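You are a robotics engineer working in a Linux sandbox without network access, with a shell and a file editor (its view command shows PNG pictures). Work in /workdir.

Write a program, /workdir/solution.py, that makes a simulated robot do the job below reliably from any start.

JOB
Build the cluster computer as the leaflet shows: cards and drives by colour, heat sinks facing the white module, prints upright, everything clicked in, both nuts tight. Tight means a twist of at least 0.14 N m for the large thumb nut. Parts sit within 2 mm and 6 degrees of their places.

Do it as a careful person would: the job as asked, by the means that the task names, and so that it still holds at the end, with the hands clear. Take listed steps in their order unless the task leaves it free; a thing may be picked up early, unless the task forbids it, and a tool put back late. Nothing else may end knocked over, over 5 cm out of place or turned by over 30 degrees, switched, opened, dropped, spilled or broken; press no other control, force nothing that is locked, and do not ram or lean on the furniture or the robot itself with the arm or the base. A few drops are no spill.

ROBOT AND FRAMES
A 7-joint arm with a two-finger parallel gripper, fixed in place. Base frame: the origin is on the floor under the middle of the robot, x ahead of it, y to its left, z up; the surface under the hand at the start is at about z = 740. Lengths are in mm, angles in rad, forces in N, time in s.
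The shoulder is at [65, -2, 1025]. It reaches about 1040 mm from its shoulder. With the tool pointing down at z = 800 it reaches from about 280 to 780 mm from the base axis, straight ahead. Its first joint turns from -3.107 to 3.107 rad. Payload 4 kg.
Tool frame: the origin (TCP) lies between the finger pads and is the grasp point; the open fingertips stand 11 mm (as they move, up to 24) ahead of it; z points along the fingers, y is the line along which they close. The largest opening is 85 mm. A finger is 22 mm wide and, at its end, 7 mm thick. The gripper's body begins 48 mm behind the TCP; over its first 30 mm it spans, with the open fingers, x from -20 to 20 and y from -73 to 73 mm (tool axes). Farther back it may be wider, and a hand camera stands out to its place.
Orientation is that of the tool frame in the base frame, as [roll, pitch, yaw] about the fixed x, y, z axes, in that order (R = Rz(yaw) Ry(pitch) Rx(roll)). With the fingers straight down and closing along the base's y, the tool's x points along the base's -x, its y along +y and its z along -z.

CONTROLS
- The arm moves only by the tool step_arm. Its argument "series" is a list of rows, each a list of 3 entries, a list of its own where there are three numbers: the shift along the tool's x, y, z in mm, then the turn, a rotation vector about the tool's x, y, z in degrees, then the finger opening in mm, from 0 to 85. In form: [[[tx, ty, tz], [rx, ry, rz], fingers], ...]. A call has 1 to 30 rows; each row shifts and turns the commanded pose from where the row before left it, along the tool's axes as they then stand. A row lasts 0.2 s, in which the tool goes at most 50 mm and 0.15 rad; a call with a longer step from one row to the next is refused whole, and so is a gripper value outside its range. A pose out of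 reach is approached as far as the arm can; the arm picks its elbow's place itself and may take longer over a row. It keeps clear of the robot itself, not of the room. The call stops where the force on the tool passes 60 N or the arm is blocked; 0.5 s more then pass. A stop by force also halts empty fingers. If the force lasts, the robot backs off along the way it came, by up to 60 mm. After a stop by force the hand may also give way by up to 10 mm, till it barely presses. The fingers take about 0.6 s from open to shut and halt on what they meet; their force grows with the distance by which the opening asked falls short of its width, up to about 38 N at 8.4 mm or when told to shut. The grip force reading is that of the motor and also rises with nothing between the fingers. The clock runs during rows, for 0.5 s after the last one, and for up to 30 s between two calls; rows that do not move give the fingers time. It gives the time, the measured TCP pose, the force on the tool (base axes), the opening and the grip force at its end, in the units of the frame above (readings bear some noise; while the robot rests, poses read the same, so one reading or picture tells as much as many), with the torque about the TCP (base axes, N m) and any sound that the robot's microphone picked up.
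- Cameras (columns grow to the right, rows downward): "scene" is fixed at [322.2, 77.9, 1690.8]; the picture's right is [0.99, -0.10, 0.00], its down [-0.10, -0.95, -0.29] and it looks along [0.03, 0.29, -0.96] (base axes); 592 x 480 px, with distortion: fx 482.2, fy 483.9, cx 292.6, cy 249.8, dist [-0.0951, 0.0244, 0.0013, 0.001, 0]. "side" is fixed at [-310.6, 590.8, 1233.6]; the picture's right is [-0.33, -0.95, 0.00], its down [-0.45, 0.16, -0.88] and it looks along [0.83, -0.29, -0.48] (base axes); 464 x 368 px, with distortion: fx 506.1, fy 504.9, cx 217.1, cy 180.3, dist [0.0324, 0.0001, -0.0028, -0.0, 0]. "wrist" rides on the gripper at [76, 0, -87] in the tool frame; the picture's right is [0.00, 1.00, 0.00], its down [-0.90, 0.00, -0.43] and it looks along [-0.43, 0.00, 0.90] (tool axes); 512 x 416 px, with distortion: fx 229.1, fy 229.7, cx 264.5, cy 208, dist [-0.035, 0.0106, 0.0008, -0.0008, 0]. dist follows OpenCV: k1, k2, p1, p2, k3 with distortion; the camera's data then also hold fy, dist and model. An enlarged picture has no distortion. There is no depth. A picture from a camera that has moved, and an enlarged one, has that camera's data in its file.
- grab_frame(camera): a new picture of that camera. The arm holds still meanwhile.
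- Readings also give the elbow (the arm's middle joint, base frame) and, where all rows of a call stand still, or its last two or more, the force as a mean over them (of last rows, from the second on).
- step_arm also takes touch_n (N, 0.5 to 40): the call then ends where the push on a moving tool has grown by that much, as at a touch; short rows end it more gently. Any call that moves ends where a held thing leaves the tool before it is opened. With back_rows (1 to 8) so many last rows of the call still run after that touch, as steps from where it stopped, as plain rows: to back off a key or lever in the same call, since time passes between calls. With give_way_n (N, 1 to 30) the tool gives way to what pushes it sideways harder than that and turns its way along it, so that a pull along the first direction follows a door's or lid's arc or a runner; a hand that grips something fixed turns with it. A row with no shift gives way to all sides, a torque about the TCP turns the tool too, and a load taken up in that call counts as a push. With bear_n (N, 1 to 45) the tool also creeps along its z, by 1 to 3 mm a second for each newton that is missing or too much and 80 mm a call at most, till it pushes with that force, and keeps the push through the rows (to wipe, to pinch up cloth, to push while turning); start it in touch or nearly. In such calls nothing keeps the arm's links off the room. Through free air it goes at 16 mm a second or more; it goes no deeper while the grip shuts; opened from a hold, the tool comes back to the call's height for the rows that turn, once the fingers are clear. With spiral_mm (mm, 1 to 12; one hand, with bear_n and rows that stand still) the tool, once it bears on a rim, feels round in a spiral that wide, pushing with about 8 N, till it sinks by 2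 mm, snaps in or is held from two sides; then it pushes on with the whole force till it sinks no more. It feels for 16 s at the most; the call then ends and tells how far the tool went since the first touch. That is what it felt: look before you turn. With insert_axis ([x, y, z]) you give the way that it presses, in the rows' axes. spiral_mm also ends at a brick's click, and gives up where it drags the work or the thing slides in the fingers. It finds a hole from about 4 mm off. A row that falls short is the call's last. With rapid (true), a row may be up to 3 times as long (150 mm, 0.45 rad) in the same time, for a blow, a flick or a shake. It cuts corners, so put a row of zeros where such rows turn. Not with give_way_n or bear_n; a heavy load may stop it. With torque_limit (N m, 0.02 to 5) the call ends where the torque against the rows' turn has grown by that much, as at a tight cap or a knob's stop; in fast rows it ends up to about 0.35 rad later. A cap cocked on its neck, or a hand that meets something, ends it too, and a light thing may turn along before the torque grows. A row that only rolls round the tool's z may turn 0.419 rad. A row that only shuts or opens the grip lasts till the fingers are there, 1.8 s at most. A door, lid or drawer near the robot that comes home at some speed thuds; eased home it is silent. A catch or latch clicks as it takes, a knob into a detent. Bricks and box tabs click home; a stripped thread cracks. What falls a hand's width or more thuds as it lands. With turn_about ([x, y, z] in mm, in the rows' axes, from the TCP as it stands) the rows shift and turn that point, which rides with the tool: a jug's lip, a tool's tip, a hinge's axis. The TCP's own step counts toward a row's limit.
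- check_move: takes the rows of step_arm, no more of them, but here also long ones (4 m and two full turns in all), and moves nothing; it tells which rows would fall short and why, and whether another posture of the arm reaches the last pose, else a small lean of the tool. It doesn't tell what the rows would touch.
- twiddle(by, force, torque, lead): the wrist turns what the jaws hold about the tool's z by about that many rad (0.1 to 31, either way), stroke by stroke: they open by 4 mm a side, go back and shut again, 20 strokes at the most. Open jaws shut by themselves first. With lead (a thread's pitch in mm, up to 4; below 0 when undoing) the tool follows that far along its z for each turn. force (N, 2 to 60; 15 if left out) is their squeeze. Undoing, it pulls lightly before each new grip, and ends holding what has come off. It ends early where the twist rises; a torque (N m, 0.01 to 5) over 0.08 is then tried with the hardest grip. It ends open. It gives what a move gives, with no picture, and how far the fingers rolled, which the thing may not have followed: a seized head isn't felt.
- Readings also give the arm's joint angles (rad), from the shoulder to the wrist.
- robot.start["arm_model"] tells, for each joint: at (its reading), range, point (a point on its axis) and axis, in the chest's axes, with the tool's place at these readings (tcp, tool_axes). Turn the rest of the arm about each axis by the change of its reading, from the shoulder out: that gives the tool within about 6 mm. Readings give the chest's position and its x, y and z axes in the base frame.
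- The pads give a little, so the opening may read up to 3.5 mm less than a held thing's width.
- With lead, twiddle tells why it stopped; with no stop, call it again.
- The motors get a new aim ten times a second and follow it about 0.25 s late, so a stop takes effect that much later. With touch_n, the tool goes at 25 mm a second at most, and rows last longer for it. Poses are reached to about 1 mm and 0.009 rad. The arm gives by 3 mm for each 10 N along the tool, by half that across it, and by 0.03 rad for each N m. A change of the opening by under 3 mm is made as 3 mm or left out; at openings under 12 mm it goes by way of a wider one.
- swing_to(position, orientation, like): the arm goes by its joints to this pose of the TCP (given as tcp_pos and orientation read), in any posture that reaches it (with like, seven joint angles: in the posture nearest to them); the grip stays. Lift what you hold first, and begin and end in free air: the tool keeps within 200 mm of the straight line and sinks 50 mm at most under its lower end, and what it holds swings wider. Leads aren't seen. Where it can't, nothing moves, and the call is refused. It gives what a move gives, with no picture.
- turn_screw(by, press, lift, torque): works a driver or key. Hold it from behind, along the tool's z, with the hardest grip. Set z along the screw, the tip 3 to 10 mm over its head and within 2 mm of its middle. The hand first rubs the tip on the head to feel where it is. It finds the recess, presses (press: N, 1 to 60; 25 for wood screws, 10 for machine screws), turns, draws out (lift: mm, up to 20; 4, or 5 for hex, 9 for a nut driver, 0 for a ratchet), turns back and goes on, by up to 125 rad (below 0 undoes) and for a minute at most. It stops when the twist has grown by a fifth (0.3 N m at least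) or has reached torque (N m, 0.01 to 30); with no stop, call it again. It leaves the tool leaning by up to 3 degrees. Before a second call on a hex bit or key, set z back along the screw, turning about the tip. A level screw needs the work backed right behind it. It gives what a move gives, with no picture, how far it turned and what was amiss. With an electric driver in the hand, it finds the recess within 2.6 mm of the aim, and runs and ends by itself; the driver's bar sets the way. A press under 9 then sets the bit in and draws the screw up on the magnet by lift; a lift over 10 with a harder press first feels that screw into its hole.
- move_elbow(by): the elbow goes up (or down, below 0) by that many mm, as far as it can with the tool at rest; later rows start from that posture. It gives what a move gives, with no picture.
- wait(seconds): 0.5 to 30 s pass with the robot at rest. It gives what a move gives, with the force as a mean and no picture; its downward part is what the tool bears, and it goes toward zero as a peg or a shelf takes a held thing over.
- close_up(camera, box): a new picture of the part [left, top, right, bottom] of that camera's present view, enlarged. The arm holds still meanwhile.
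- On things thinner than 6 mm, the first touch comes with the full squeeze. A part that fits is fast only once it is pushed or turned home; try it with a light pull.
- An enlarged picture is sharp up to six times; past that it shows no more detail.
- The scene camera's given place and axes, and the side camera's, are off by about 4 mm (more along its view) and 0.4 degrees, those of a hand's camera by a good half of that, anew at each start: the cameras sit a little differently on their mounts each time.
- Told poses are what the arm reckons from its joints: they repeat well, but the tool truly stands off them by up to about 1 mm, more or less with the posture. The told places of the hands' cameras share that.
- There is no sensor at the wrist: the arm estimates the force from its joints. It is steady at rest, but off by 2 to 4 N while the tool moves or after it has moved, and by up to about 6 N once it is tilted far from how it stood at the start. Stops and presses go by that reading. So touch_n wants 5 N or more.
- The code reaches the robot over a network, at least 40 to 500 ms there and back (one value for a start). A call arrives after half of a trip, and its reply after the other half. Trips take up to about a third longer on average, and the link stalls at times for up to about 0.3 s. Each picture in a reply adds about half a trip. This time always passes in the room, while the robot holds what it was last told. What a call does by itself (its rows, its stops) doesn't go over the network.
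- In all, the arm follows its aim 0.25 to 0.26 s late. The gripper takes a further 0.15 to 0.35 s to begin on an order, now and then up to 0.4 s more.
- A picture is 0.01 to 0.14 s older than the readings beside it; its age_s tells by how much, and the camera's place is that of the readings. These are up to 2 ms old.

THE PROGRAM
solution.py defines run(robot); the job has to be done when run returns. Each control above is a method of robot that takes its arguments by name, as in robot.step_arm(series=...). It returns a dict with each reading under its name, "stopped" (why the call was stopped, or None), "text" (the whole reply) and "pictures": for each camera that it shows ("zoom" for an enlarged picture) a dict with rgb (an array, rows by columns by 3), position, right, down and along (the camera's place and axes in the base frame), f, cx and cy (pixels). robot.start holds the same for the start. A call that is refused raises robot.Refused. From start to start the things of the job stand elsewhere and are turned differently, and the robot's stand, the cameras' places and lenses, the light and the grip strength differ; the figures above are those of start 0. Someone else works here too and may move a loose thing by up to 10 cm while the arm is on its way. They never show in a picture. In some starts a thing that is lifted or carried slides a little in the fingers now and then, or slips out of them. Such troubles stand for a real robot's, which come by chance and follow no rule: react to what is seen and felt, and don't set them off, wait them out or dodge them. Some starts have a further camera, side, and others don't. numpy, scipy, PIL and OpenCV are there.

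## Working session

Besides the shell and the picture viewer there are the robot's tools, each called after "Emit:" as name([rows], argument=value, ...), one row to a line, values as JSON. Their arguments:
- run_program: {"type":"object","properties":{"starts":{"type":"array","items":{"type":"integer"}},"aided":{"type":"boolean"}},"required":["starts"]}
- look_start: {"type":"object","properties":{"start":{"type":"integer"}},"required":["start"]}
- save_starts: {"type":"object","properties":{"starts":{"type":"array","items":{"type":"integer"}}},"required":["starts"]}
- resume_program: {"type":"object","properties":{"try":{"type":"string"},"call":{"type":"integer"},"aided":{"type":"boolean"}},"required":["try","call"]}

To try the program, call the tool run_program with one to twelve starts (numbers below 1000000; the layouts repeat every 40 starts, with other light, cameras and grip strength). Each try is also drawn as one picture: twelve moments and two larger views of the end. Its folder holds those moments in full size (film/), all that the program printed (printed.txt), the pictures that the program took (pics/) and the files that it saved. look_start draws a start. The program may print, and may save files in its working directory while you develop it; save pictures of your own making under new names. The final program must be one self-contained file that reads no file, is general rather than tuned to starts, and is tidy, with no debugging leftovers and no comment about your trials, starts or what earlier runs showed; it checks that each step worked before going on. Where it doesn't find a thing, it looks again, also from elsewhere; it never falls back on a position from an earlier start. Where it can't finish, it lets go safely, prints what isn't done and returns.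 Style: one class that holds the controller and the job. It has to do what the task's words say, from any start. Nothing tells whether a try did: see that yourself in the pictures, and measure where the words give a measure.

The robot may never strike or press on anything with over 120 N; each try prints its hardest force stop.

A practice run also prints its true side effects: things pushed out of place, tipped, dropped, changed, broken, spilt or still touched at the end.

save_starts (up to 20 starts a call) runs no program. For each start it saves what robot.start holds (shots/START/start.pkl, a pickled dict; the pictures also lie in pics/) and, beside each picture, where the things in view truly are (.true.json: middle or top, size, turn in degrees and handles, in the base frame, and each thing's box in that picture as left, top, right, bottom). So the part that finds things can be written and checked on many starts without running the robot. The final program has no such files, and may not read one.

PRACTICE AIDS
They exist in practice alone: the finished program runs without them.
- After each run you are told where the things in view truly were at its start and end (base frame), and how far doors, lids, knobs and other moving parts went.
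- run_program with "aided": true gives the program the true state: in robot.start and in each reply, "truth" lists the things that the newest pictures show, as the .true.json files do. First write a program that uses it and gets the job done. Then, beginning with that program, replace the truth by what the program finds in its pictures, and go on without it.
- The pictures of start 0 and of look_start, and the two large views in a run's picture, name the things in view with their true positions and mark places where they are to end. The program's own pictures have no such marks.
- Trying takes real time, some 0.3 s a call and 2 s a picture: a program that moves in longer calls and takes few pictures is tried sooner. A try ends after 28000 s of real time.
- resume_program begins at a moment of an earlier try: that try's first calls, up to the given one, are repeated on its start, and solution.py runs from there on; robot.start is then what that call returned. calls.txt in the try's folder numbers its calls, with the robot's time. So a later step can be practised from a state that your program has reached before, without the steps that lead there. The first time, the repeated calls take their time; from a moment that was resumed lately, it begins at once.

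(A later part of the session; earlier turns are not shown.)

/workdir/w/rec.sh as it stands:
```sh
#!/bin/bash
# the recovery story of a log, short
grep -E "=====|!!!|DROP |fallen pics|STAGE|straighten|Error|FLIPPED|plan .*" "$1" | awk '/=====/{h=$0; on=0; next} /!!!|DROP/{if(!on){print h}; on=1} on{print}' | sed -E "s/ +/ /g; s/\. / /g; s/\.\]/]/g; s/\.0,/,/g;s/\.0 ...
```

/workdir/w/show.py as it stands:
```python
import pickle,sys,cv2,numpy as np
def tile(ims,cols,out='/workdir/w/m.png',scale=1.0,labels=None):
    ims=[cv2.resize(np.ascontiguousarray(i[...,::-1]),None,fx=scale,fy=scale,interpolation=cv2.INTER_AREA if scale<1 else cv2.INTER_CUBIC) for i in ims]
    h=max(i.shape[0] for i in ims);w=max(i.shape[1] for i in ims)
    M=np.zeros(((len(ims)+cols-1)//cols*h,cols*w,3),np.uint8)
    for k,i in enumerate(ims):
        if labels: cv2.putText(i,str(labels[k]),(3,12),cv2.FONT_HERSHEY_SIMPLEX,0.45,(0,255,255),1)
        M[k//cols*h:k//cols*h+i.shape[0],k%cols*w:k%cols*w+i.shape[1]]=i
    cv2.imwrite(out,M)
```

```bash
cd /workdir && sed -n 400,790p src/d_job.py
```

```text
        others = self.surroundings(apart_from=part)
        choices = [at @ pose(turn=2 * np.pi * turn / part.turns * Z) for turn in range(part.turns)]
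        choices.sort(key=lambda choice: abs(posture(choice @ tool)[5] - posture(self.tool)[5]))
        best = (np.inf, None)
        for rank, choice in enumerate(choices):
            if best[0] > 0.05 * rank:
                cost = 0.05 * rank + self.strain(choice @ tool, gap, others, lift)
                best = min(best, (cost, choice), key=lambda pair: pair[0])
        return best

    def strain_at_seat(self, part, tool, width):
        return self.best_pose(part, self.chassis @ part.seat, tool, width + 6, part.entry + 10)[0]

    def plan(self, part):
        """Chooses the hold that suits both where a part is and its seat, or else the first step of a detour."""
        best, least, self.stage = None, np.inf, None
        for hold in sorted(part.holds, key=lambda hold: hold.cost):
            if hold.cost < least and part.at[2, 2] > 0.8:
                cost, source = self.best_pose(part, part.at, hold.grip, hold.gap, 30)
                if hold.cost + cost < least:
                    cost += self.strain_at_seat(part, hold.tool, hold.width)
                    if hold.cost + cost < least:
                        best, least = (hold, source), hold.cost + cost
        if best:
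            self.hold, part.at = best
        elif not (part.upset and self.plan_detour(part)):
            part.at, part.hint, part.upset = None, part.at[:3, 3], True
            raise Trouble('the hand has no room to take it')

    def plan_detour(self, part):
        """Finds the easiest chain of grips and of stages on the mat that leads to a part's seat; tells if there is one."""
        others = self.surroundings(apart_from=part)
        if self.ground is None:
            self.ground = ground_map(self.look_about(), self.chassis[:3, 3], others)
        final = [hold for hold in part.holds if not hold.rolled]
        ways, finish = [], []
        for number, hold in enumerate(final + part.spare):
            if distance(apply(inv(hold.tool), part.shape.skin), hand_shape(hold.width + 1).solids) > 0.2:
                ways.append(hold)
                finish.append(self.strain_at_seat(part, hold.tool, hold.width) if number < len(final) else np.inf)
        stages = [resting(part, pose(spot, (bearing(spot) + yaw) * Z) @ pose(-part.shape.middle), up, self.table - 0.5)
                  for spot in self.ground.spots for up in part.ups for yaw in np.arange(8) * np.pi / 4]
        steps = np.array([[hold.cost + self.strain_on_mat(stage @ hold.tool, hold.gap, others if cost < np.inf else ())
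                           for hold, cost in zip(ways, finish)] for stage in stages]).reshape(-1, len(ways))
        steps += np.array([crowding(self.ground, apply(stage, part.shape.skin[::4])) / 100 for stage in stages])[:, None]
        worth = finish
        for _ in range(4):
            onward = steps + (steps + worth).min(1, keepdims=True) + REGRIP
            worth = np.minimum(finish, onward.min(0, initial=np.inf))
        least = np.inf
        for k, (spare, risk) in product(np.argsort(worth), ((10, 0.0), (5, 1.0))):
            hold, gap = ways[k], ways[k].width + spare
            tool, cost = part.at @ hold.grip, hold.cost + risk + worth[k]
            if cost + self.strain(tool, gap, (), 30) < least:
                cost += self.strain_on_mat(tool, gap, others)
                stage = None if worth[k] == finish[k] else stages[onward[:, k].argmin()]
                if cost < least and (stage is None or self.strain(stage @ hold.tool, gap, others, 30) < np.inf):
                    least, self.hold, self.stage, hold.gap = cost, hold, stage, gap
        return least < np.inf

    # ------------------------------------------------------------ taking a part

    def confirm(self, part, between_fingers=False):
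        """Checks in a close picture that a loose part is still where it was seen, and refines its pose.

        Tells whether it has changed only a little. Between the fingers, too little shows to judge its colours.
        """
        spread = 2.0 if between_fingers else 4.0
        view = self.look(bounds(part.shape, part.at, 2 * spread))
        found = settle(part, part.at, [view], self.surroundings(apart_from=part), spread)
        if found.support < 0.4 or not between_fingers and (found.support < 0.53 or found.match < 0.15):
            part.decoys.append(apply(part.at, part.key.centre))
            part.at, part.hint = None, part.at[:3, 3]
            raise Trouble('it is not where it was seen')
        if not part.upset and found.at[2, 3] < self.table - 2.5:
            part.hint, part.upset = part.at[:3, 3], True
            raise Trouble('it no longer stands as it did')
        step, part.at = offset(part.at, found.at), found.at
        return norm(step[:3]) < 2 * spread and norm(step[3:]) < 0.2

    def take(self, part):
        """Picks a part up."""
        self.clicked = False
        if abs(self.state['joint angles'][2]) > 0.8:
            self.move(self.aloft(self.tool, 60))
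            self.swing(self.tool)
        if part.at is not None and part.hint is not None:
            found = self.examine(part, part.at)
            part.at, part.hint = (found.at, None) if found else (None, part.hint)
        if part.at is None:
            self.hunt(part)
        for _ in range(3):
            self.plan(part)
            self.gap = self.hold.gap
            self.travel(drawn_in(backed(part.at @ self.hold.grip, 55)))
            if self.confirm(part):
                break
        if not part.upset:
            self.move(backed(part.at @ self.hold.grip, 30))
        if not self.nudge(part.at @ self.hold.grip, touch_n=LIGHT_TOUCH):
            if self.tool[2, 3] - (part.at @ self.hold.grip)[2, 3] > 1.5:
                self.snags.append(part.at @ self.hold.grip)
                raise Trouble('the fingers met something beside it')
        if not self.confirm(part, between_fingers=True):
            raise Trouble('it does not lie as it seemed to')
        if norm(offset(self.tool, part.at @ self.hold.grip)[:3]) > 1.8:
            self.nudge(part.at @ self.hold.grip, touch_n=LIGHT_TOUCH)
        step = offset(self.hold.grip, inv(part.at) @ self.tool) * (1, 0, 1, 0, 1, 0)
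        self.set_gap(0.0)
        if not -4 < self.state['finger_gap'] - self.hold.width < 2.5:
            raise Trouble('the fingers did not close on it squarely')
        self.held, self.in_hand = part, inv(moved(self.hold.tool, step))
        self.gripped = self.in_hand
        way_out = part.at[:3, 2] if part.at[2, 2] > 0.8 and part.kind != 'backplane' else Z
        if not self.move(pose((part.stand + 15) * way_out) @ self.tool, stride=10):
            raise Trouble('it would not come up')

    def check_heat_sink(self):
        """Makes sure which way round the held card is."""
        part = self.held
        self.move(self.aloft(self.tool))
        view = self.look(bounds(part.shape, self.tool @ self.in_hand, 8))
        if fin_evidence(self.feel(view, ()).at, view) < 0:
            half_turn = pose(turn=np.pi * Z)
            part.at, self.in_hand, self.gripped = part.at @ half_turn, self.in_hand @ half_turn, self.gripped @ half_turn

    def feel(self, view, others):
        """Measures how the held part sits between the fingers, where it may have slid."""
        def fitted(start, spread, widths):
            return fit(self.held.shape, start, [view], others, spread, frame, widths)

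        frame, start = view.tool @ pose(15 * Z), view.tool @ self.gripped
        found = fitted(start, (1.0, 0.7, 1.0, 0.01, 0.02, 0.01), (1.0, 0.5, 0.3))
        slid = max((fitted(frame @ pose(down * Z, pitch * Y) @ inv(frame) @ start, (4, 0.7, 4, 0.04, 0.1, 0.01),
                           (3.0, 1.5, 0.7, 0.3)) for down in (0, 6) for pitch in (0, -0.2, 0.2)),
                   key=lambda other: other.support)
        if slid.support > max(found.support + 0.07, 0.4):
            found, self.gripped = slid, inv(view.tool) @ slid.at
        self.in_hand = inv(view.tool) @ found.at
        return found

    def let_go(self):
        """Opens the fingers and draws them back."""
        self.held = None
        self.set_gap(self.hold.width + 6)
        self.draw_back(45)

    def set_down(self, at):
        """Lowers the held part to a pose in which it rests, until it touches, and leaves it there."""
        part = self.held
        self.travel(drawn_in(raised(at @ inv(self.in_hand), part.stand + 25)))
        self.feel(self.look(bounds(part.shape, self.tool @ self.in_hand, 8)), ())
        if self.nudge(raised(at @ inv(self.in_hand), part.stand + 5), touch_n=LIGHT_TOUCH):
            self.move(raised(self.tool, -part.stand - 15), touch_n=LIGHT_TOUCH, stride=3)
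        part.at, self.stage = self.tool @ self.in_hand, None
        part.hint, part.upset = part.at[:3, 3], True
        self.hold.cost += 0.3
        self.let_go()

    # ------------------------------------------------------------ building a part in

    def sight(self, seat, reach=1.0):
        """Measures the held part and its seat in one picture; gives the tool pose that has the part seated."""
        part, assembly = self.held, self.assembly()
        around = apply(self.chassis @ seat, 25 * reach * np.array([X, Y, -X, -Y]))
        view = self.look(np.vstack([around] + [bounds(part.shape, at, 3) for at in (self.tool @ self.in_hand, self.chassis @ seat)]))
        held = self.feel(view, [(assembly, self.chassis)])
        found = fit(assembly, self.chassis, [view], [(part.shape, held.at)],
                    (reach, reach, 0.3, 0.002, 0.002, 0.005 * reach), self.chassis @ seat, (reach, reach / 2, 0.5, 0.3))
        if found.support < 0.36 and reach > 1:
            centre = self.chassis[:3, 3]
            if not self.spot_chassis(self.peer(centre, posture(self.tool)[5], 380), centre, 180):
                raise Trouble('the chassis is not where it was')
            raise Trouble('the chassis has been moved')
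        self.place_chassis((found.at + self.chassis) / 2)
        return found.at @ seat @ inv(self.in_hand)

    def short_of(self, seated):
        """How far the held part is from its seat: sideways, and in height."""
        step = (self.tool @ self.in_hand - seated @ self.in_hand)[:3, 3]
        return norm(step[:2]), step[2]

    def bring(self, part):
        """Carries the held part to the chassis and lines it up just over its seat; gives that seat."""
        for _ in range(2):
            cost, goal = self.best_pose(part, raised(self.chassis @ part.seat, 2), inv(self.in_hand),
                                        self.hold.width + 4, part.entry + 3)
            if cost == np.inf:
                self.set_down(part.at)
                raise Trouble('it has slid too far in the fingers')
            seat, before = inv(self.chassis) @ raised(goal, -2), self.in_hand
            self.travel(self.aloft(raised(goal, part.entry + 8) @ inv(self.in_hand)))
            seated = self.sight(seat, 2.0)
            if norm(offset(before, self.in_hand) / (3, 3, 3, 0.05, 0.05, 0.05)) < 1:
                break
        self.move(raised(seated, max(self.short_of(seated)[1] - 25, part.entry + 10)))
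        for _ in range(4):
            if not self.nudge(raised(seated, part.entry + 3), stride=15, touch_n=LIGHT_TOUCH):
                self.draw_back(8)
            seated = self.sight(seat)
            if self.short_of(seated)[0] < 0.6:
                break
        return seat

    def push(self, force):
        """Pushes straight down up to a force."""
        self.move(raised(self.tool, -0.3 * force - 10), stride=2, touch_n=force)

    def feel_in(self, force):
        """Feels round for the opening under the held part, then pushes."""
        self.move(pause=5, bear_n=force, spiral_mm=3.0, insert_axis=(self.tool[:3, :3].T @ -Z).tolist())

    def insert(self, part):
        """Sets the held part into its seat, as far as the grip can push it, and lets go."""
        if part.kind == 'card':
            self.check_heat_sink()
        seat = self.bring(part)
        self.clicked = False
        self.move(raised(self.tool, -part.entry - 12), touch_n=LIGHT_TOUCH, stride=5)
        short = self.short_of(self.sight(seat))[1]
        if short > part.snug and not self.clicked:
            self.feel_in(10)
            short = self.short_of(self.sight(seat))[1]
        allowed = part.snug
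        if part.snap and short < part.snug:
            grip = self.in_hand
            self.push(part.snap)
            if not self.clicked:
                short = self.short_of(self.sight(seat))[1]
                if short > 3 and norm((self.in_hand - grip)[:3, 3]) < 2.5:
                    self.feel_in(part.snap)
                    short, allowed = self.short_of(self.sight(seat))[1], 4.0
        if short > allowed and not self.clicked:
            raise Trouble('it would not go into its seat')
        part.seated, part.at = True, self.chassis @ part.seat if self.clicked else self.tool @ self.in_hand
        self.let_go()

    def check_seat(self, part):
        """Looks whether a part that was lost over its seat has dropped into it."""
        seat, place, self.dropped = self.chassis @ part.seat, self.dropped, None
        if place is not None and norm((place - seat[:3, 3])[:2]) < 50:
            self.travel(self.viewpoint(apply(seat, part.shape.middle), np.clip(posture(self.tool)[5], -2, 2), 220, 0.35))
            view, others = self.look(bounds(part.shape, seat, 12)), self.surroundings()
            found = max((fit(part.shape, raised(seat, height), [view], others, (0.7, 0.7, 2, 0.02, 0.02, 0.02))
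                         for height in (0, part.snug - 1.5)), key=lambda found: found.support)
            if found.support > 0.53 and colour_match(part.shape, found.at, [view], others) > 0.25:
                part.seated, part.at, part.hint = True, found.at, None

    def height_in_seat(self, part):
        """Checks that a part which was let go stands in its seat; tells how far over its end place."""
        view = self.look(bounds(part.shape, part.at, 8))
        found = fit(part.shape, part.at, [view], self.surroundings(apart_from=part), (0.7, 0.7, 2, 0.02, 0.02, 0.02),
                    widths=(2.0, 1.0, 0.5, 0.3))
        if found.support < 0.3:
            self.dropped = part.at[:3, 3]
            part.seated, part.at, part.hint, part.upset = False, None, self.dropped, True
            raise Trouble('it did not stay in its seat')
        return found.at[2, 3] - (self.chassis @ part.seat)[2, 3]

    def press_home(self, part):
        """Presses with shut fingers on a part that stands in its seat."""
        top = pointing_down((SLOTS['green'] * (part.kind == 'backplane'), 0, part.shape.corners[:, 2].max() + finger_reach(0)), 0)
        tool = min((self.chassis @ part.seat @ top @ pose(turn=turn * Z) for turn in (0, np.pi)),
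                   key=lambda tool: abs(posture(tool)[5] - posture(self.tool)[5]) + 10 * (not in_reach(tool)))
        self.gap = 0.0
        self.travel(raised(tool, 30))
        self.move(raised(tool, -6), touch_n=LIGHT_TOUCH, stride=5)
        for force in (30, 40):
            if not self.clicked:
                self.push(force)
        self.draw_back(15)
        part.at = self.chassis @ part.seat
        self.gap = self.hold.width + 6
        self.draw_back(25)

    def tighten(self, part):
        """Runs a nut down its rod in rolls that keep within the wrist's turn, until it resists twice in a row."""
        rod, resisted = (self.chassis @ part.seat)[:3, 3], 0
        for _ in range(24):
            self.gap = 28.0
            tool = pointing_down(np.r_[rod[:2], part.at[2, 3] + 2.5 + finger_reach(20)], bearing(rod) + 2.0)
            if norm(self.tool[:3, 3] - tool[:3, 3]) > 10:
                self.travel(raised(tool, 20))
            roll = posture(self.tool)[5] - posture(tool)[5]
            self.follow([self.tool @ pose(turn=share * roll * Z) for share in np.linspace(0, 1, 2 + int(abs(roll) / 0.4))])
            if not self.move(tool, touch_n=LIGHT_TOUCH):
                raise Trouble('the fingers met something beside it')
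            self.note(self.robot.twiddle(by=4.0, lead=NUT_PITCH, torque=NUT_TWIST))
            part.at = raised(part.at, -NUT_PITCH * self.state['fingers rolled'] / (2 * np.pi))
            part.at[2, 3] = max(part.at[2, 3], rod[2])
            stopped = self.state['stopped'] or ''
            if stopped and 'twist' not in stopped:
                raise Trouble(stopped)
            resisted = resisted + 1 if stopped else 0
            if resisted == 2:
                self.draw_back(45)
                return
        raise Trouble('it would not come tight')

    def secure(self, part):
        """Does what a part in its seat still needs, and checks the outcome."""
        self.height_in_seat(part)
        if part.kind == 'nut':
            self.tighten(part)
        elif part.snap and not self.clicked:
            self.press_home(part)
        else:
            return
        height = self.height_in_seat(part)
        if part.kind == 'nut' and height > 3:
            part.at = raised(self.chassis @ part.seat, height)
            raise Trouble('it stands too high')
        if part.snap and not self.clicked:
            part.seated, part.at, part.upset = False, raised(self.chassis @ part.seat, height), True
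            part.hint = part.at[:3, 3]
            raise Trouble('it did not click in')

    # ------------------------------------------------------------ the job

    def build_in(self, part):
        """Takes one part to its place; after a mishap it clears the hand and goes on from how things stand."""
        self.ground, self.snags, mishaps = None, [], []
        for _ in range(20):
            try:
                self.check_seat(part)
                if not part.seated:
                    if not self.held:
                        self.take(part)
                    if self.stage is not None:
                        self.set_down(self.stage)
                        continue
                    self.insert(part)
                self.secure(part)
                part.done, part.at = True, self.chassis @ part.seat
                return
            except Trouble as trouble:
                print(f'{part.name}: {trouble}')
                mishaps.append(str(trouble))
                self.recover(part, len(mishaps) % 3 == 0)
                if mishaps.count(mishaps[-1]) > (2 if 'nowhere' in mishaps[-1] else 5):
                    break
        raise Trouble(f'the {part.name} could not be built in')

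    def recover(self, part, start_over):
        """Takes the hand out of harm's way; to start over, it puts its load back and will try another hold."""
        try:
            if not self.held and self.hold:
                self.set_gap(max(self.gap, self.hold.width + 6))
            self.draw_back(part.entry + 10 if self.held else 45)
            if self.hold and start_over and not part.seated:
                self.hold.cost += 2
                part.upset, part.decoys = True, []
                if self.held:
                    self.set_down(part.at)
                elif part.at is not None:
                    part.at, part.hint = None, part.at[:3, 3]
        except Trouble as trouble:
            print(f'{part.name}: {trouble}')

    def build(self):
        try:
            self.find_chassis()
            self.calibrate()
            self.survey()
            for part in self.parts:
                self.inspect_hint(part)
            for part in self.parts:
                self.build_in(part)
        except Trouble as trouble:
            print(f'Stopping: {trouble}.')
        self.retire()
        missing = [part.name for part in self.parts if not part.done]
        print(f'Not built in: {", ".join(missing)}.' if missing else 'The cluster computer is built.')

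    def retire(self):
        """Leaves the hand empty and high over the work."""
        try:
            if self.held:
                self.set_down(self.held.at)
            self.move(self.aloft(self.tool, 80))
        except Trouble as trouble:
            print(f'While clearing the hand: {trouble}.')


def run(robot):
    Builder(robot).build()
```

```bash
cd /workdir && cat w/devlog.py | head -220; cat w/quick.py w/drop2.py w/mix.py; cat w/ov.py
```

```text
# ===== development only
import time, pickle, os, traceback, sys
np.set_printoptions(suppress=True, precision=2, linewidth=220)
START = int(os.getcwd().split('start')[-1]) if 'start' in os.getcwd() else 0
LOG = open('log.txt', 'w'); T0 = time.time(); CNT = SimpleNamespace(call=0, pic=0, fit=0); _print = print
def log(*a): _print(*a, file=LOG, flush=True)
def print(*a): log('!!!', f'#{CNT.call}', *a); _print(*a)
def deg(v): return np.round(np.asarray(v) * [1, 1, 1, 57.3, 57.3, 57.3], 2)
def pp(f): return np.r_[f[:3, 3], np.degrees([heading(f), np.arccos(min(1, abs(f[2, 2])))])].round(1)
def pq(part, f): return f'{apply(f, part.shape.middle).round(0)} up {f[2, :3].round(2)}'
def extra(st):
    known = ('clock', 'tcp_pos', 'orientation', 'force', 'wrist_torque', 'finger_gap', 'grasp_force', 'joint', 'elbow', 'chest', 'mean force', 'stops so far')
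    return ' | '.join(l for l in st['text'].split('\n') if not l.startswith(known))
class Spy:
    def __init__(s, r): s.r = r; s.start = r.start; s.Refused = r.Refused
    def __getattr__(s, n):
        def f(**k):
            CNT.call += 1; out = getattr(s.r, n)(**k)
            if n == 'close_up' and out.get('truth'):
                for t in out['truth']['things'] if isinstance(out['truth'], dict) else out['truth']: TRUTH[t['name'], tuple(t['centre'])] = (CNT.call, t)
            if n not in ('close_up', 'grab_frame', 'step_arm'): log(f'  #{CNT.call}', n, {a: np.round(b, 2).tolist() for a, b in k.items() if a != 'series'}, out.get('tcp_pos'), 'F', out.get('force'), 'T', out.get('wrist_torque'), out.get('finger_gap'), f"t={out.get('clock')}", extra(out))
            elif n == 'step_arm' and extra(out): log(f'  #{CNT.call} says', extra(out).replace('the force on the tool changed by as much as was asked; the commanded pose now lies on the row\'s line, as far along as the tool got', 'touch'))
            elif 'heard' in out['text']: log(f'  #{CNT.call} says', out['text'])
            return out
        return f
_fit = fit
def overlay(v, items, others=()):
    im = np.clip(v.rgb * 1.25, 0, 255).astype(np.uint8)
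    for th, at, col in items:
        pl = edges_in_view(th, at, v, others)[0]
        for p in project(v, apply(at, pl)): cv2.circle(im, (int(p[0] * 16), int(p[1] * 16)), 13, col, -1, cv2.LINE_AA, 4)
    return im
def mark(v, thing, at, others=()):
    if not hasattr(v, 'n'): return
    base = getattr(v, 'drawn', None); im = overlay(v, [(thing, at, (255, 0, 255) if base is None else (0, 255, 255))], others)
    if base is not None: im = np.where((im != np.clip(v.rgb * 1.25, 0, 255).astype(np.uint8)).any(2)[..., None], im, base)
    v.drawn = im; os.makedirs('ov', exist_ok=True); cv2.imwrite(f'ov/{v.n:03d}.jpg', im[..., ::-1])
FITS = []
def fit(thing, at, views, others, spread, frame=None, *a, **k):
    r = _fit(thing, at, views, others, spread, frame, *a, **k)
    who = sys._getframe(1).f_code.co_name
    if who == 'fitted': FITS.append(r)
    elif who not in ('settle', 'leaflet'):
        log(f'    fit[{who}] pic{getattr(views[-1], "n", "?")} step', deg(r.step), f'sup {r.support:.2f} n {r.seen:.0f} at', pp(r.at)); mark(views[-1], thing, r.at, others)
    return r
_settle = settle
def settle(part, at, views, others, *a):
    r = _settle(part, at, views, others, *a)
    if sys._getframe(1).f_code.co_name == 'confirm':
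        log(f'    confirm pic{views[-1].n} step', deg(offset(at, r.at)), f'sup {r.support:.2f} match {r.match:.2f} n {r.seen:.0f} at', pp(r.at)); mark(views[-1], part.shape, r.at, others)
    return r
_search = search
def search(part, *a):
    r = _search(part, *a); seen = []
    if sys._getframe(1).f_code.co_name == 'search_fallen': return r
    for f in r:
        if all(norm((f.at - g.at)[:3, 3]) > 8 for g in seen): seen.append(f)
    log('    search', part.name, ' | '.join(f'{f.score:.2f} ({f.support:.2f}/{f.match:.2f}) {pp(f.at)[[0, 1, 3]].round()}' for f in seen[:3])); return r
_fallen = search_fallen
FALLEN = []
def search_fallen(part, views, centre, radius, others, starts=()):
    t0 = time.process_time(); r = _fallen(part, views, centre, radius, others, starts); seen = []
    for f in r:
        if all(norm(apply(f.at, part.shape.corners) - apply(g.at, part.shape.corners)).max() > (8 if starts else 60) for g in seen): seen.append(f)
    log(f'    fallen pics {views[0].n}-{views[-1].n} {time.process_time() - t0:.0f}s', ' | '.join(f'{f.score:.2f} ({f.support:.2f}/{f.match:.2f}) {pq(part, f.at)}' for f in seen[:3]), 'TRUE', true_of(part, centre))
    FALLEN.append(dict(name=part.name, views=[v.n for v in views], centre=centre, radius=radius, starts=list(starts), best=r[0].at if r else None, true=true_of(part, centre), parts=[p.at if p is not part else None for p in ME[0].parts])); pickle.dump(FALLEN, open('fallen.pkl', 'wb'))
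    if r and starts:
        for v in views: mark(v, part.shape, r[0].at, others)
    return r
TRUTH = {}; ME = []
def true_of(part, centre):
    T = [t for k, (n, t) in TRUTH.items() if t['name'].split()[-1] == part.kind and (' ' not in part.name or t['name'].split()[0] == part.name.split()[0]) and CNT.call - n < 12]
    return [(t['centre'], t['tilt'], t['yaw']) for t in sorted(T, key=lambda t: norm(np.array(t['centre']) - centre))]
_fins = fin_evidence
def fin_evidence(at, view):
    r = _fins(at, view)
    if sys._getframe(1).f_code.co_name == 'check_heat_sink': log(f'    fins pic{view.n} {r:.3f}', 'FLIPPED' if r < 0 else '')
    return r
KEEP = ('at', 'hint', 'decoys', 'seated', 'done', 'upset')
class Dev(Builder):
    def __init__(s, robot, state=None):
        spy = Spy(robot); ME.append(s)
        if state: spy.start = {**robot.start, 'pictures': pickle.load(open('/workdir/shots/0/start.pkl', 'rb'))['pictures']}
        Builder.__init__(s, spy)
        if state: s.restore(f'/workdir/runs/{state}.pkl'); s.note(robot.start)
    def follow(s, poses, **k):
        goal = poses[-1]; ok = None
        try: ok = Builder.follow(s, poses, **k)
        finally: log(f'  #{CNT.call} move', pp(goal), 'miss', deg(offset(goal, s.tool)), {a: b for a, b in k.items() if a != 'insert_axis'} or '', 'F', s.state['force'], 'gap', s.state['finger_gap'], f"t={s.state['clock']}", '' if ok else 'STOP')
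        return ok
    def enlarge(s, *a, **k):
        v = Builder.enlarge(s, *a, **k); CNT.pic += 1; v.n = CNT.call
        os.makedirs('views', exist_ok=True)
        pickle.dump(dict(n=v.n, camera=v.camera, told=v.told, f=v.f, centre=v.centre, rgb=v.rgb, tool=v.tool, gap=s.state['finger_gap'], chassis=s.chassis, in_hand=s.in_hand, gripped=s.gripped, mat=s.mat, leaflets=[l[1] for l in s.leaflets], held=s.held and s.held.name, parts=[(p.name, p.at, p.done) for p in s.parts]), open(f'views/{v.n:03d}.pkl', 'wb'))
        return v
    def save(s, tag):
        d = {k: v for k, v in vars(s).items() if k not in ('robot', 'parts', 'held', 'state', 'chassis_shape', 'leaflets')}
        d['_parts'] = [{k: v for k, v in vars(p).items() if k in KEEP} for p in s.parts]; d['_leaflets'] = [l[1] for l in s.leaflets]
        d['_held'] = None if s.held is None else [p is s.held for p in s.parts].index(True)
        d['_call'] = CNT.call; pickle.dump(d, open(f'state_{tag}.pkl', 'wb')); log(f'== saved {tag} at call {CNT.call} t={s.state["clock"]} real {time.time() - T0:.0f} cpu {time.process_time():.0f} joints', s.state['joint angles'])
    def restore(s, f):
        d = pickle.load(open(f, 'rb'))
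        for p, q in zip(s.parts, d.pop('_parts')): vars(p).update(q)
        CNT.call = d.pop('_call'); h = d.pop('_held'); s.held = None if h is None else s.parts[h]; s.leaflets = [(leaflet_shape(130, 3), at) for at in d.pop('_leaflets')]
        vars(s).update(d); s.state = s.robot.start
    def build_in(s, part):
        k = [p is part for p in s.parts].index(True); s.save(str(k)); log('=====', k, part.name); Builder.build_in(s, part)
    def recover(s, part, *a):
        s.save(f'c{CNT.call}'); Builder.recover(s, part, *a)
    def carry_on(s, last=99):
        try:
            for k, part in enumerate(s.parts):
                if not part.done and k <= last: s.build_in(part)
        except Trouble as trouble: print(f'Stopping: {trouble}.')
        s.retire()
    def orbit(s, heights=(260, 290, 260, 290)):
        centre = apply(s.chassis, (0, 10, 20)); V = []
        for twist, h in zip((-2.0, -0.7, 0.7, 2.0), heights):
            s.travel(s.viewpoint(centre, twist, h)); V.append(s.look(bounds(s.assembly(), s.chassis, 3))); log('orbit', V[-1].n)
        ch = _fit(s.chassis_shape, s.chassis, V, [(p.shape, p.at) for p in s.parts if p.done], (2, 2, 1, .002, .002, .01)).at
        for p in s.parts:
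            if p.done:
                r = _fit(p.shape, ch @ p.seat, V, s.surroundings(apart_from=p), (2, 2, 3, .03, .03, .03 if p.turns < 3 else 1e-4)); log('   END', p.name, deg(r.step), f'sup {r.support:.2f} n {r.seen:.0f}')
    def feel(s, view, others):
        FITS.clear(); g = s.gripped; r = Builder.feel(s, view, others)
        log(f'    feel pic{view.n} sup {FITS[0].support:.2f} wide {max(f.support for f in FITS[1:]):.2f} n {r.seen:.0f} in hand', deg(offset(s.hold.tool, inv(s.in_hand))), 'SLID' if s.gripped is not g else ''); mark(view, s.held.shape, r.at, others); return r
    def sight(s, seat, *a):
        m = Builder.sight(s, seat, *a); log('    sight miss', deg(offset(m @ s.in_hand, s.tool @ s.in_hand))); return m
    def height_in_seat(s, part):
        h = Builder.height_in_seat(s, part); log(f'    height in seat {h:.1f} clicked {s.clicked}'); return h
    def plan(s, part):
        t0 = time.process_time(); Builder.plan(s, part); h = s.hold
        log('    plan', h.width, h.tool[:3, 3], f'cost {h.cost:.2f} gap {h.gap}', posture(part.at @ h.grip), f'{time.process_time() - t0:.1f}s', 'along', h.tool[:3, 2], 'STAGE ' + pq(part, s.stage) + f' lean {np.degrees(lean(s.stage @ h.tool)):.0f}' if s.stage is not None else '')
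    def calibrate(s):
        Builder.calibrate(s); log('calibrated', pp(s.chassis), deg(offset(np.eye(4), s.camera_error)), s.mat)
    def survey(s):
        log('survey'); Builder.survey(s); log('  leaflets', [pp(l[1]) for l in s.leaflets], 'unknown', [p.name for p in s.parts if p.at is None])
def guarded(f):
    try: f()
    except Exception: log(traceback.format_exc()); _print('EXC', traceback.format_exc().splitlines()[-1])
class Quick(Dev):
    def tighten(s, part):
        if START % 4 == 0 and part is s.parts[13]: return Dev.tighten(s, part)
        s.clicked = True
class Dropper(Quick):
    todo = ()
    def travel(s, goal):
        if s.held and not s.held.upset and [p is s.held for p in s.parts].index(True) in s.todo: s.drop(goal)
        Dev.travel(s, goal)
    def check_heat_sink(s):
        if not s.held.upset and [p is s.held for p in s.parts].index(True) in s.todo: s.drop(s.aloft(raised(s.chassis @ s.held.seat, 30) @ inv(s.in_hand)))
        Dev.check_heat_sink(s)
    def drop(s, goal):
        part = s.held; k = [p is part for p in s.parts].index(True); s.todo = [j for j in s.todo if j != k]
        rng = np.random.default_rng(START * 100 + k); way = [s.aloft(s.tool), s.aloft(goal)]
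        poses = [s.tool] + path(s.tool, way[0], 45) + path(way[0], way[1], 45)
        row = int(rng.choice([1, 2, 2, 3, 3, 4, 5])); poses = poses[:row + 6]; log('DROP', part.name, 'row', row)
        steps = [offset(a, b) for a, b in zip(poses, poses[1:])]
        rows = [[st[:3].round(3).tolist(), np.degrees(st[3:]).round(3).tolist(), 0.0 if i < row else s.hold.width + 14.0] for i, st in enumerate(steps)]
        s.held = None; s.gap = s.hold.width + 14.0; s.note(s.robot.step_arm(series=rows))
        part.at, part.hint, part.upset, part.decoys = None, poses[min(row + 1, len(poses) - 1)][:3, 3], True, []; s.dropped = part.hint
        raise Trouble('DROPPED')
    def some(s, only):
        s.find_chassis(); s.calibrate(); s.survey()
        for k in only: s.inspect_hint(s.parts[k])
        s.rest(only)
    def rest(s, only):
        for k in only:
            if s.parts[k].done or (k >= 15 and not s.parts[k - 9].done): continue
            try: s.build_in(s.parts[k])
            except Trouble as t:
                print('GAVE UP', t); s.retire()
        s.retire()
def run(robot):
    if START not in PLAN:
        b = Dev(robot); return guarded(b.build)
    b = Dropper(robot); only, b.todo = PLAN[START]; guarded(lambda: b.some(only))
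import sys,cv2,numpy as np,glob,pickle
from show import tile
# ov.py size cols run:n,n,n ...
size=int(sys.argv[1]); ims=[];L=[]
for a in sys.argv[3:]:
    d,ns=a.split(':')
    for n in ns.split(','):
        raw=n.endswith('r'); n=int(n.rstrip('r')); im=None if raw else cv2.imread(f'/workdir/runs/{d}/ov/{n:03d}.jpg')
        im=np.clip(pickle.load(open(f'/workdir/runs/{d}/views/{n:03d}.pkl','rb'))['rgb']*1.25,0,255).astype(np.uint8) if im is None else im[...,::-1]
        s=size/max(im.shape[:2]); ims.append(cv2.resize(im,None,fx=s,fy=s,interpolation=cv2.INTER_AREA)); L.append(n)
tile(ims,int(sys.argv[2]),labels=L)
```

```bash
cd /workdir && w/rec.sh runs/030_start429/log.txt 220
```

```text
===== 0 backplane
!!! #37 backplane: it slipped out of the fingers
  43-50 0.67 (0.67/0.84) [396 33 753] up [-0.03 0.13 0.99] TRUE [([397, 32, 752], 7, -100)]
  52-56 0.67 (0.67/0.88) [396 33 752] up [-0.03 0.13 0.99] TRUE [([397, 32, 752], 7, -100)]
 plan 9 [13 -0 27.69] cost 0.33 [ 0.06 289.13 773.01 -0 -0.14 -0.24] along [ 0 -0 -1] 
===== 12 plate
!!! #335 plate: it would not go into its seat
!!! #345 plate: it would not go into its seat
===== 13 nut
!!! #366 nut: it slipped out of the fingers
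  370-377 0.64 (0.64/0.64) [672 51 746] up [ 0.14 -0.18 0.97] TRUE []
  379-383 0.58 (0.54/0.71) [672 51 745] up [ 0 -0 1] TRUE []
  386-390 0.11 (0.39/0.23) [ 535 -212 773] up [1 0.01 0.01] TRUE []
  393-397 0.26 (0.26/0.77) [ 573 -273 754] up [0.34 0.04 0.94] TRUE []
  399-403 0.10 (0.21/0.27) [ 731 -197 885] up [0.41 0.02 0.91] TRUE []
 plan 20 [ 0 0 26.53] cost 0.00 [ 0.08 614.35 764.9 -0 0 1.97] along [ 0 -0 -1] 
!!! #423 nut: it did not stay in its seat
  429-436 0.62 (0.62/0.69) [506 139 749] up [0.31 0.03 0.95] TRUE []
  438-442 0.59 (0.59/0.68) [507 135 749] up [0.48 0.02 0.88] TRUE []
  445-449 0.35 (0.35/0.60) [490 34 846] up [0.42 0.02 0.91] TRUE []
!!! #467 nut: the hand has no room to take it
  471-478 0.63 (0.58/0.76) [507 138 745] up [0 0 1] TRUE []
  480-484 0.59 (0.59/0.67) [507 134 747] up [0.41 0.04 0.91] TRUE []
  486-490 0.41 (0.38/0.81) [581 343 745] up [ 0 -0 1] TRUE []
  493-497 0.36 (0.36/0.74) [487 35 841] up [ 0.33 -0.02 0.94] TRUE []
  500-504 0.35 (0.36/0.59) [489 33 844] up [ 0.35 -0.03 0.93] TRUE []
!!! #504 nut: the hand has no room to take it
  508-515 0.62 (0.62/0.73) [507 137 744] up [0.15 0.12 0.98] TRUE []
  517-521 0.60 (0.56/0.60) [507 133 745] up [0 0 1] TRUE []
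  523-527 0.45 (0.42/0.81) [581 343 745] up [0 0 1] TRUE []
  530-534 0.44 (0.44/0.86) [462 41 849] up [0.53 0 0.85] TRUE []
  537-541 0.34 (0.34/0.65) [489 35 845] up [0.45 0.03 0.89] TRUE []
!!! #541 nut: the hand has no room to take it
  545-552 0.65 (0.60/0.72) [507 138 745] up [-0 0 1] TRUE []
  554-558 0.61 (0.56/0.67) [506 133 745] up [0 0 1] TRUE []
  560-564 0.43 (0.43/0.76) [580 344 744] up [-0.15 -0.13 0.98] TRUE []
  567-571 0.47 (0.47/0.85) [463 41 851] up [ 0.81 -0.01 0.58] TRUE []
  574-578 0.37 (0.37/0.62) [489 35 845] up [0.51 0.02 0.86] TRUE []
!!! #578 nut: the hand has no room to take it
  582-589 0.65 (0.60/0.73) [508 138 745] up [-0 -0 1] TRUE []
  591-595 0.61 (0.56/0.63) [505 133 745] up [ 0 -0 1] TRUE []
  598-602 0.45 (0.57/0.67) [463 41 851] up [ 0.64 -0.01 0.76] TRUE []
  604-608 0.42 (0.39/0.87) [580 344 745] up [-0 -0 1] TRUE []
  611-615 0.33 (0.33/0.60) [492 35 843] up [ 0.06 -0.05 1 ] TRUE []
!!! #615 nut: the hand has no room to take it
  619-626 0.63 (0.58/0.74) [507 138 745] up [0 0 1] TRUE []
  628-632 0.59 (0.59/0.70) [507 135 748] up [0.47 0.08 0.88] TRUE []
  634-638 0.45 (0.41/0.83) [580 343 745] up [0 0 1] TRUE []
  641-645 0.46 (0.52/0.74) [463 42 852] up [ 0.74 -0.04 0.67] TRUE []
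  648-652 0.34 (0.34/0.66) [490 35 846] up [0.63 0.04 0.78] TRUE []
!!! #652 nut: the hand has no room to take it
!!! #654 Stopping: the nut could not be built in.
!!! #655 Not built in: nut, nut, blue drive, green drive, yellow drive, red drive.
```

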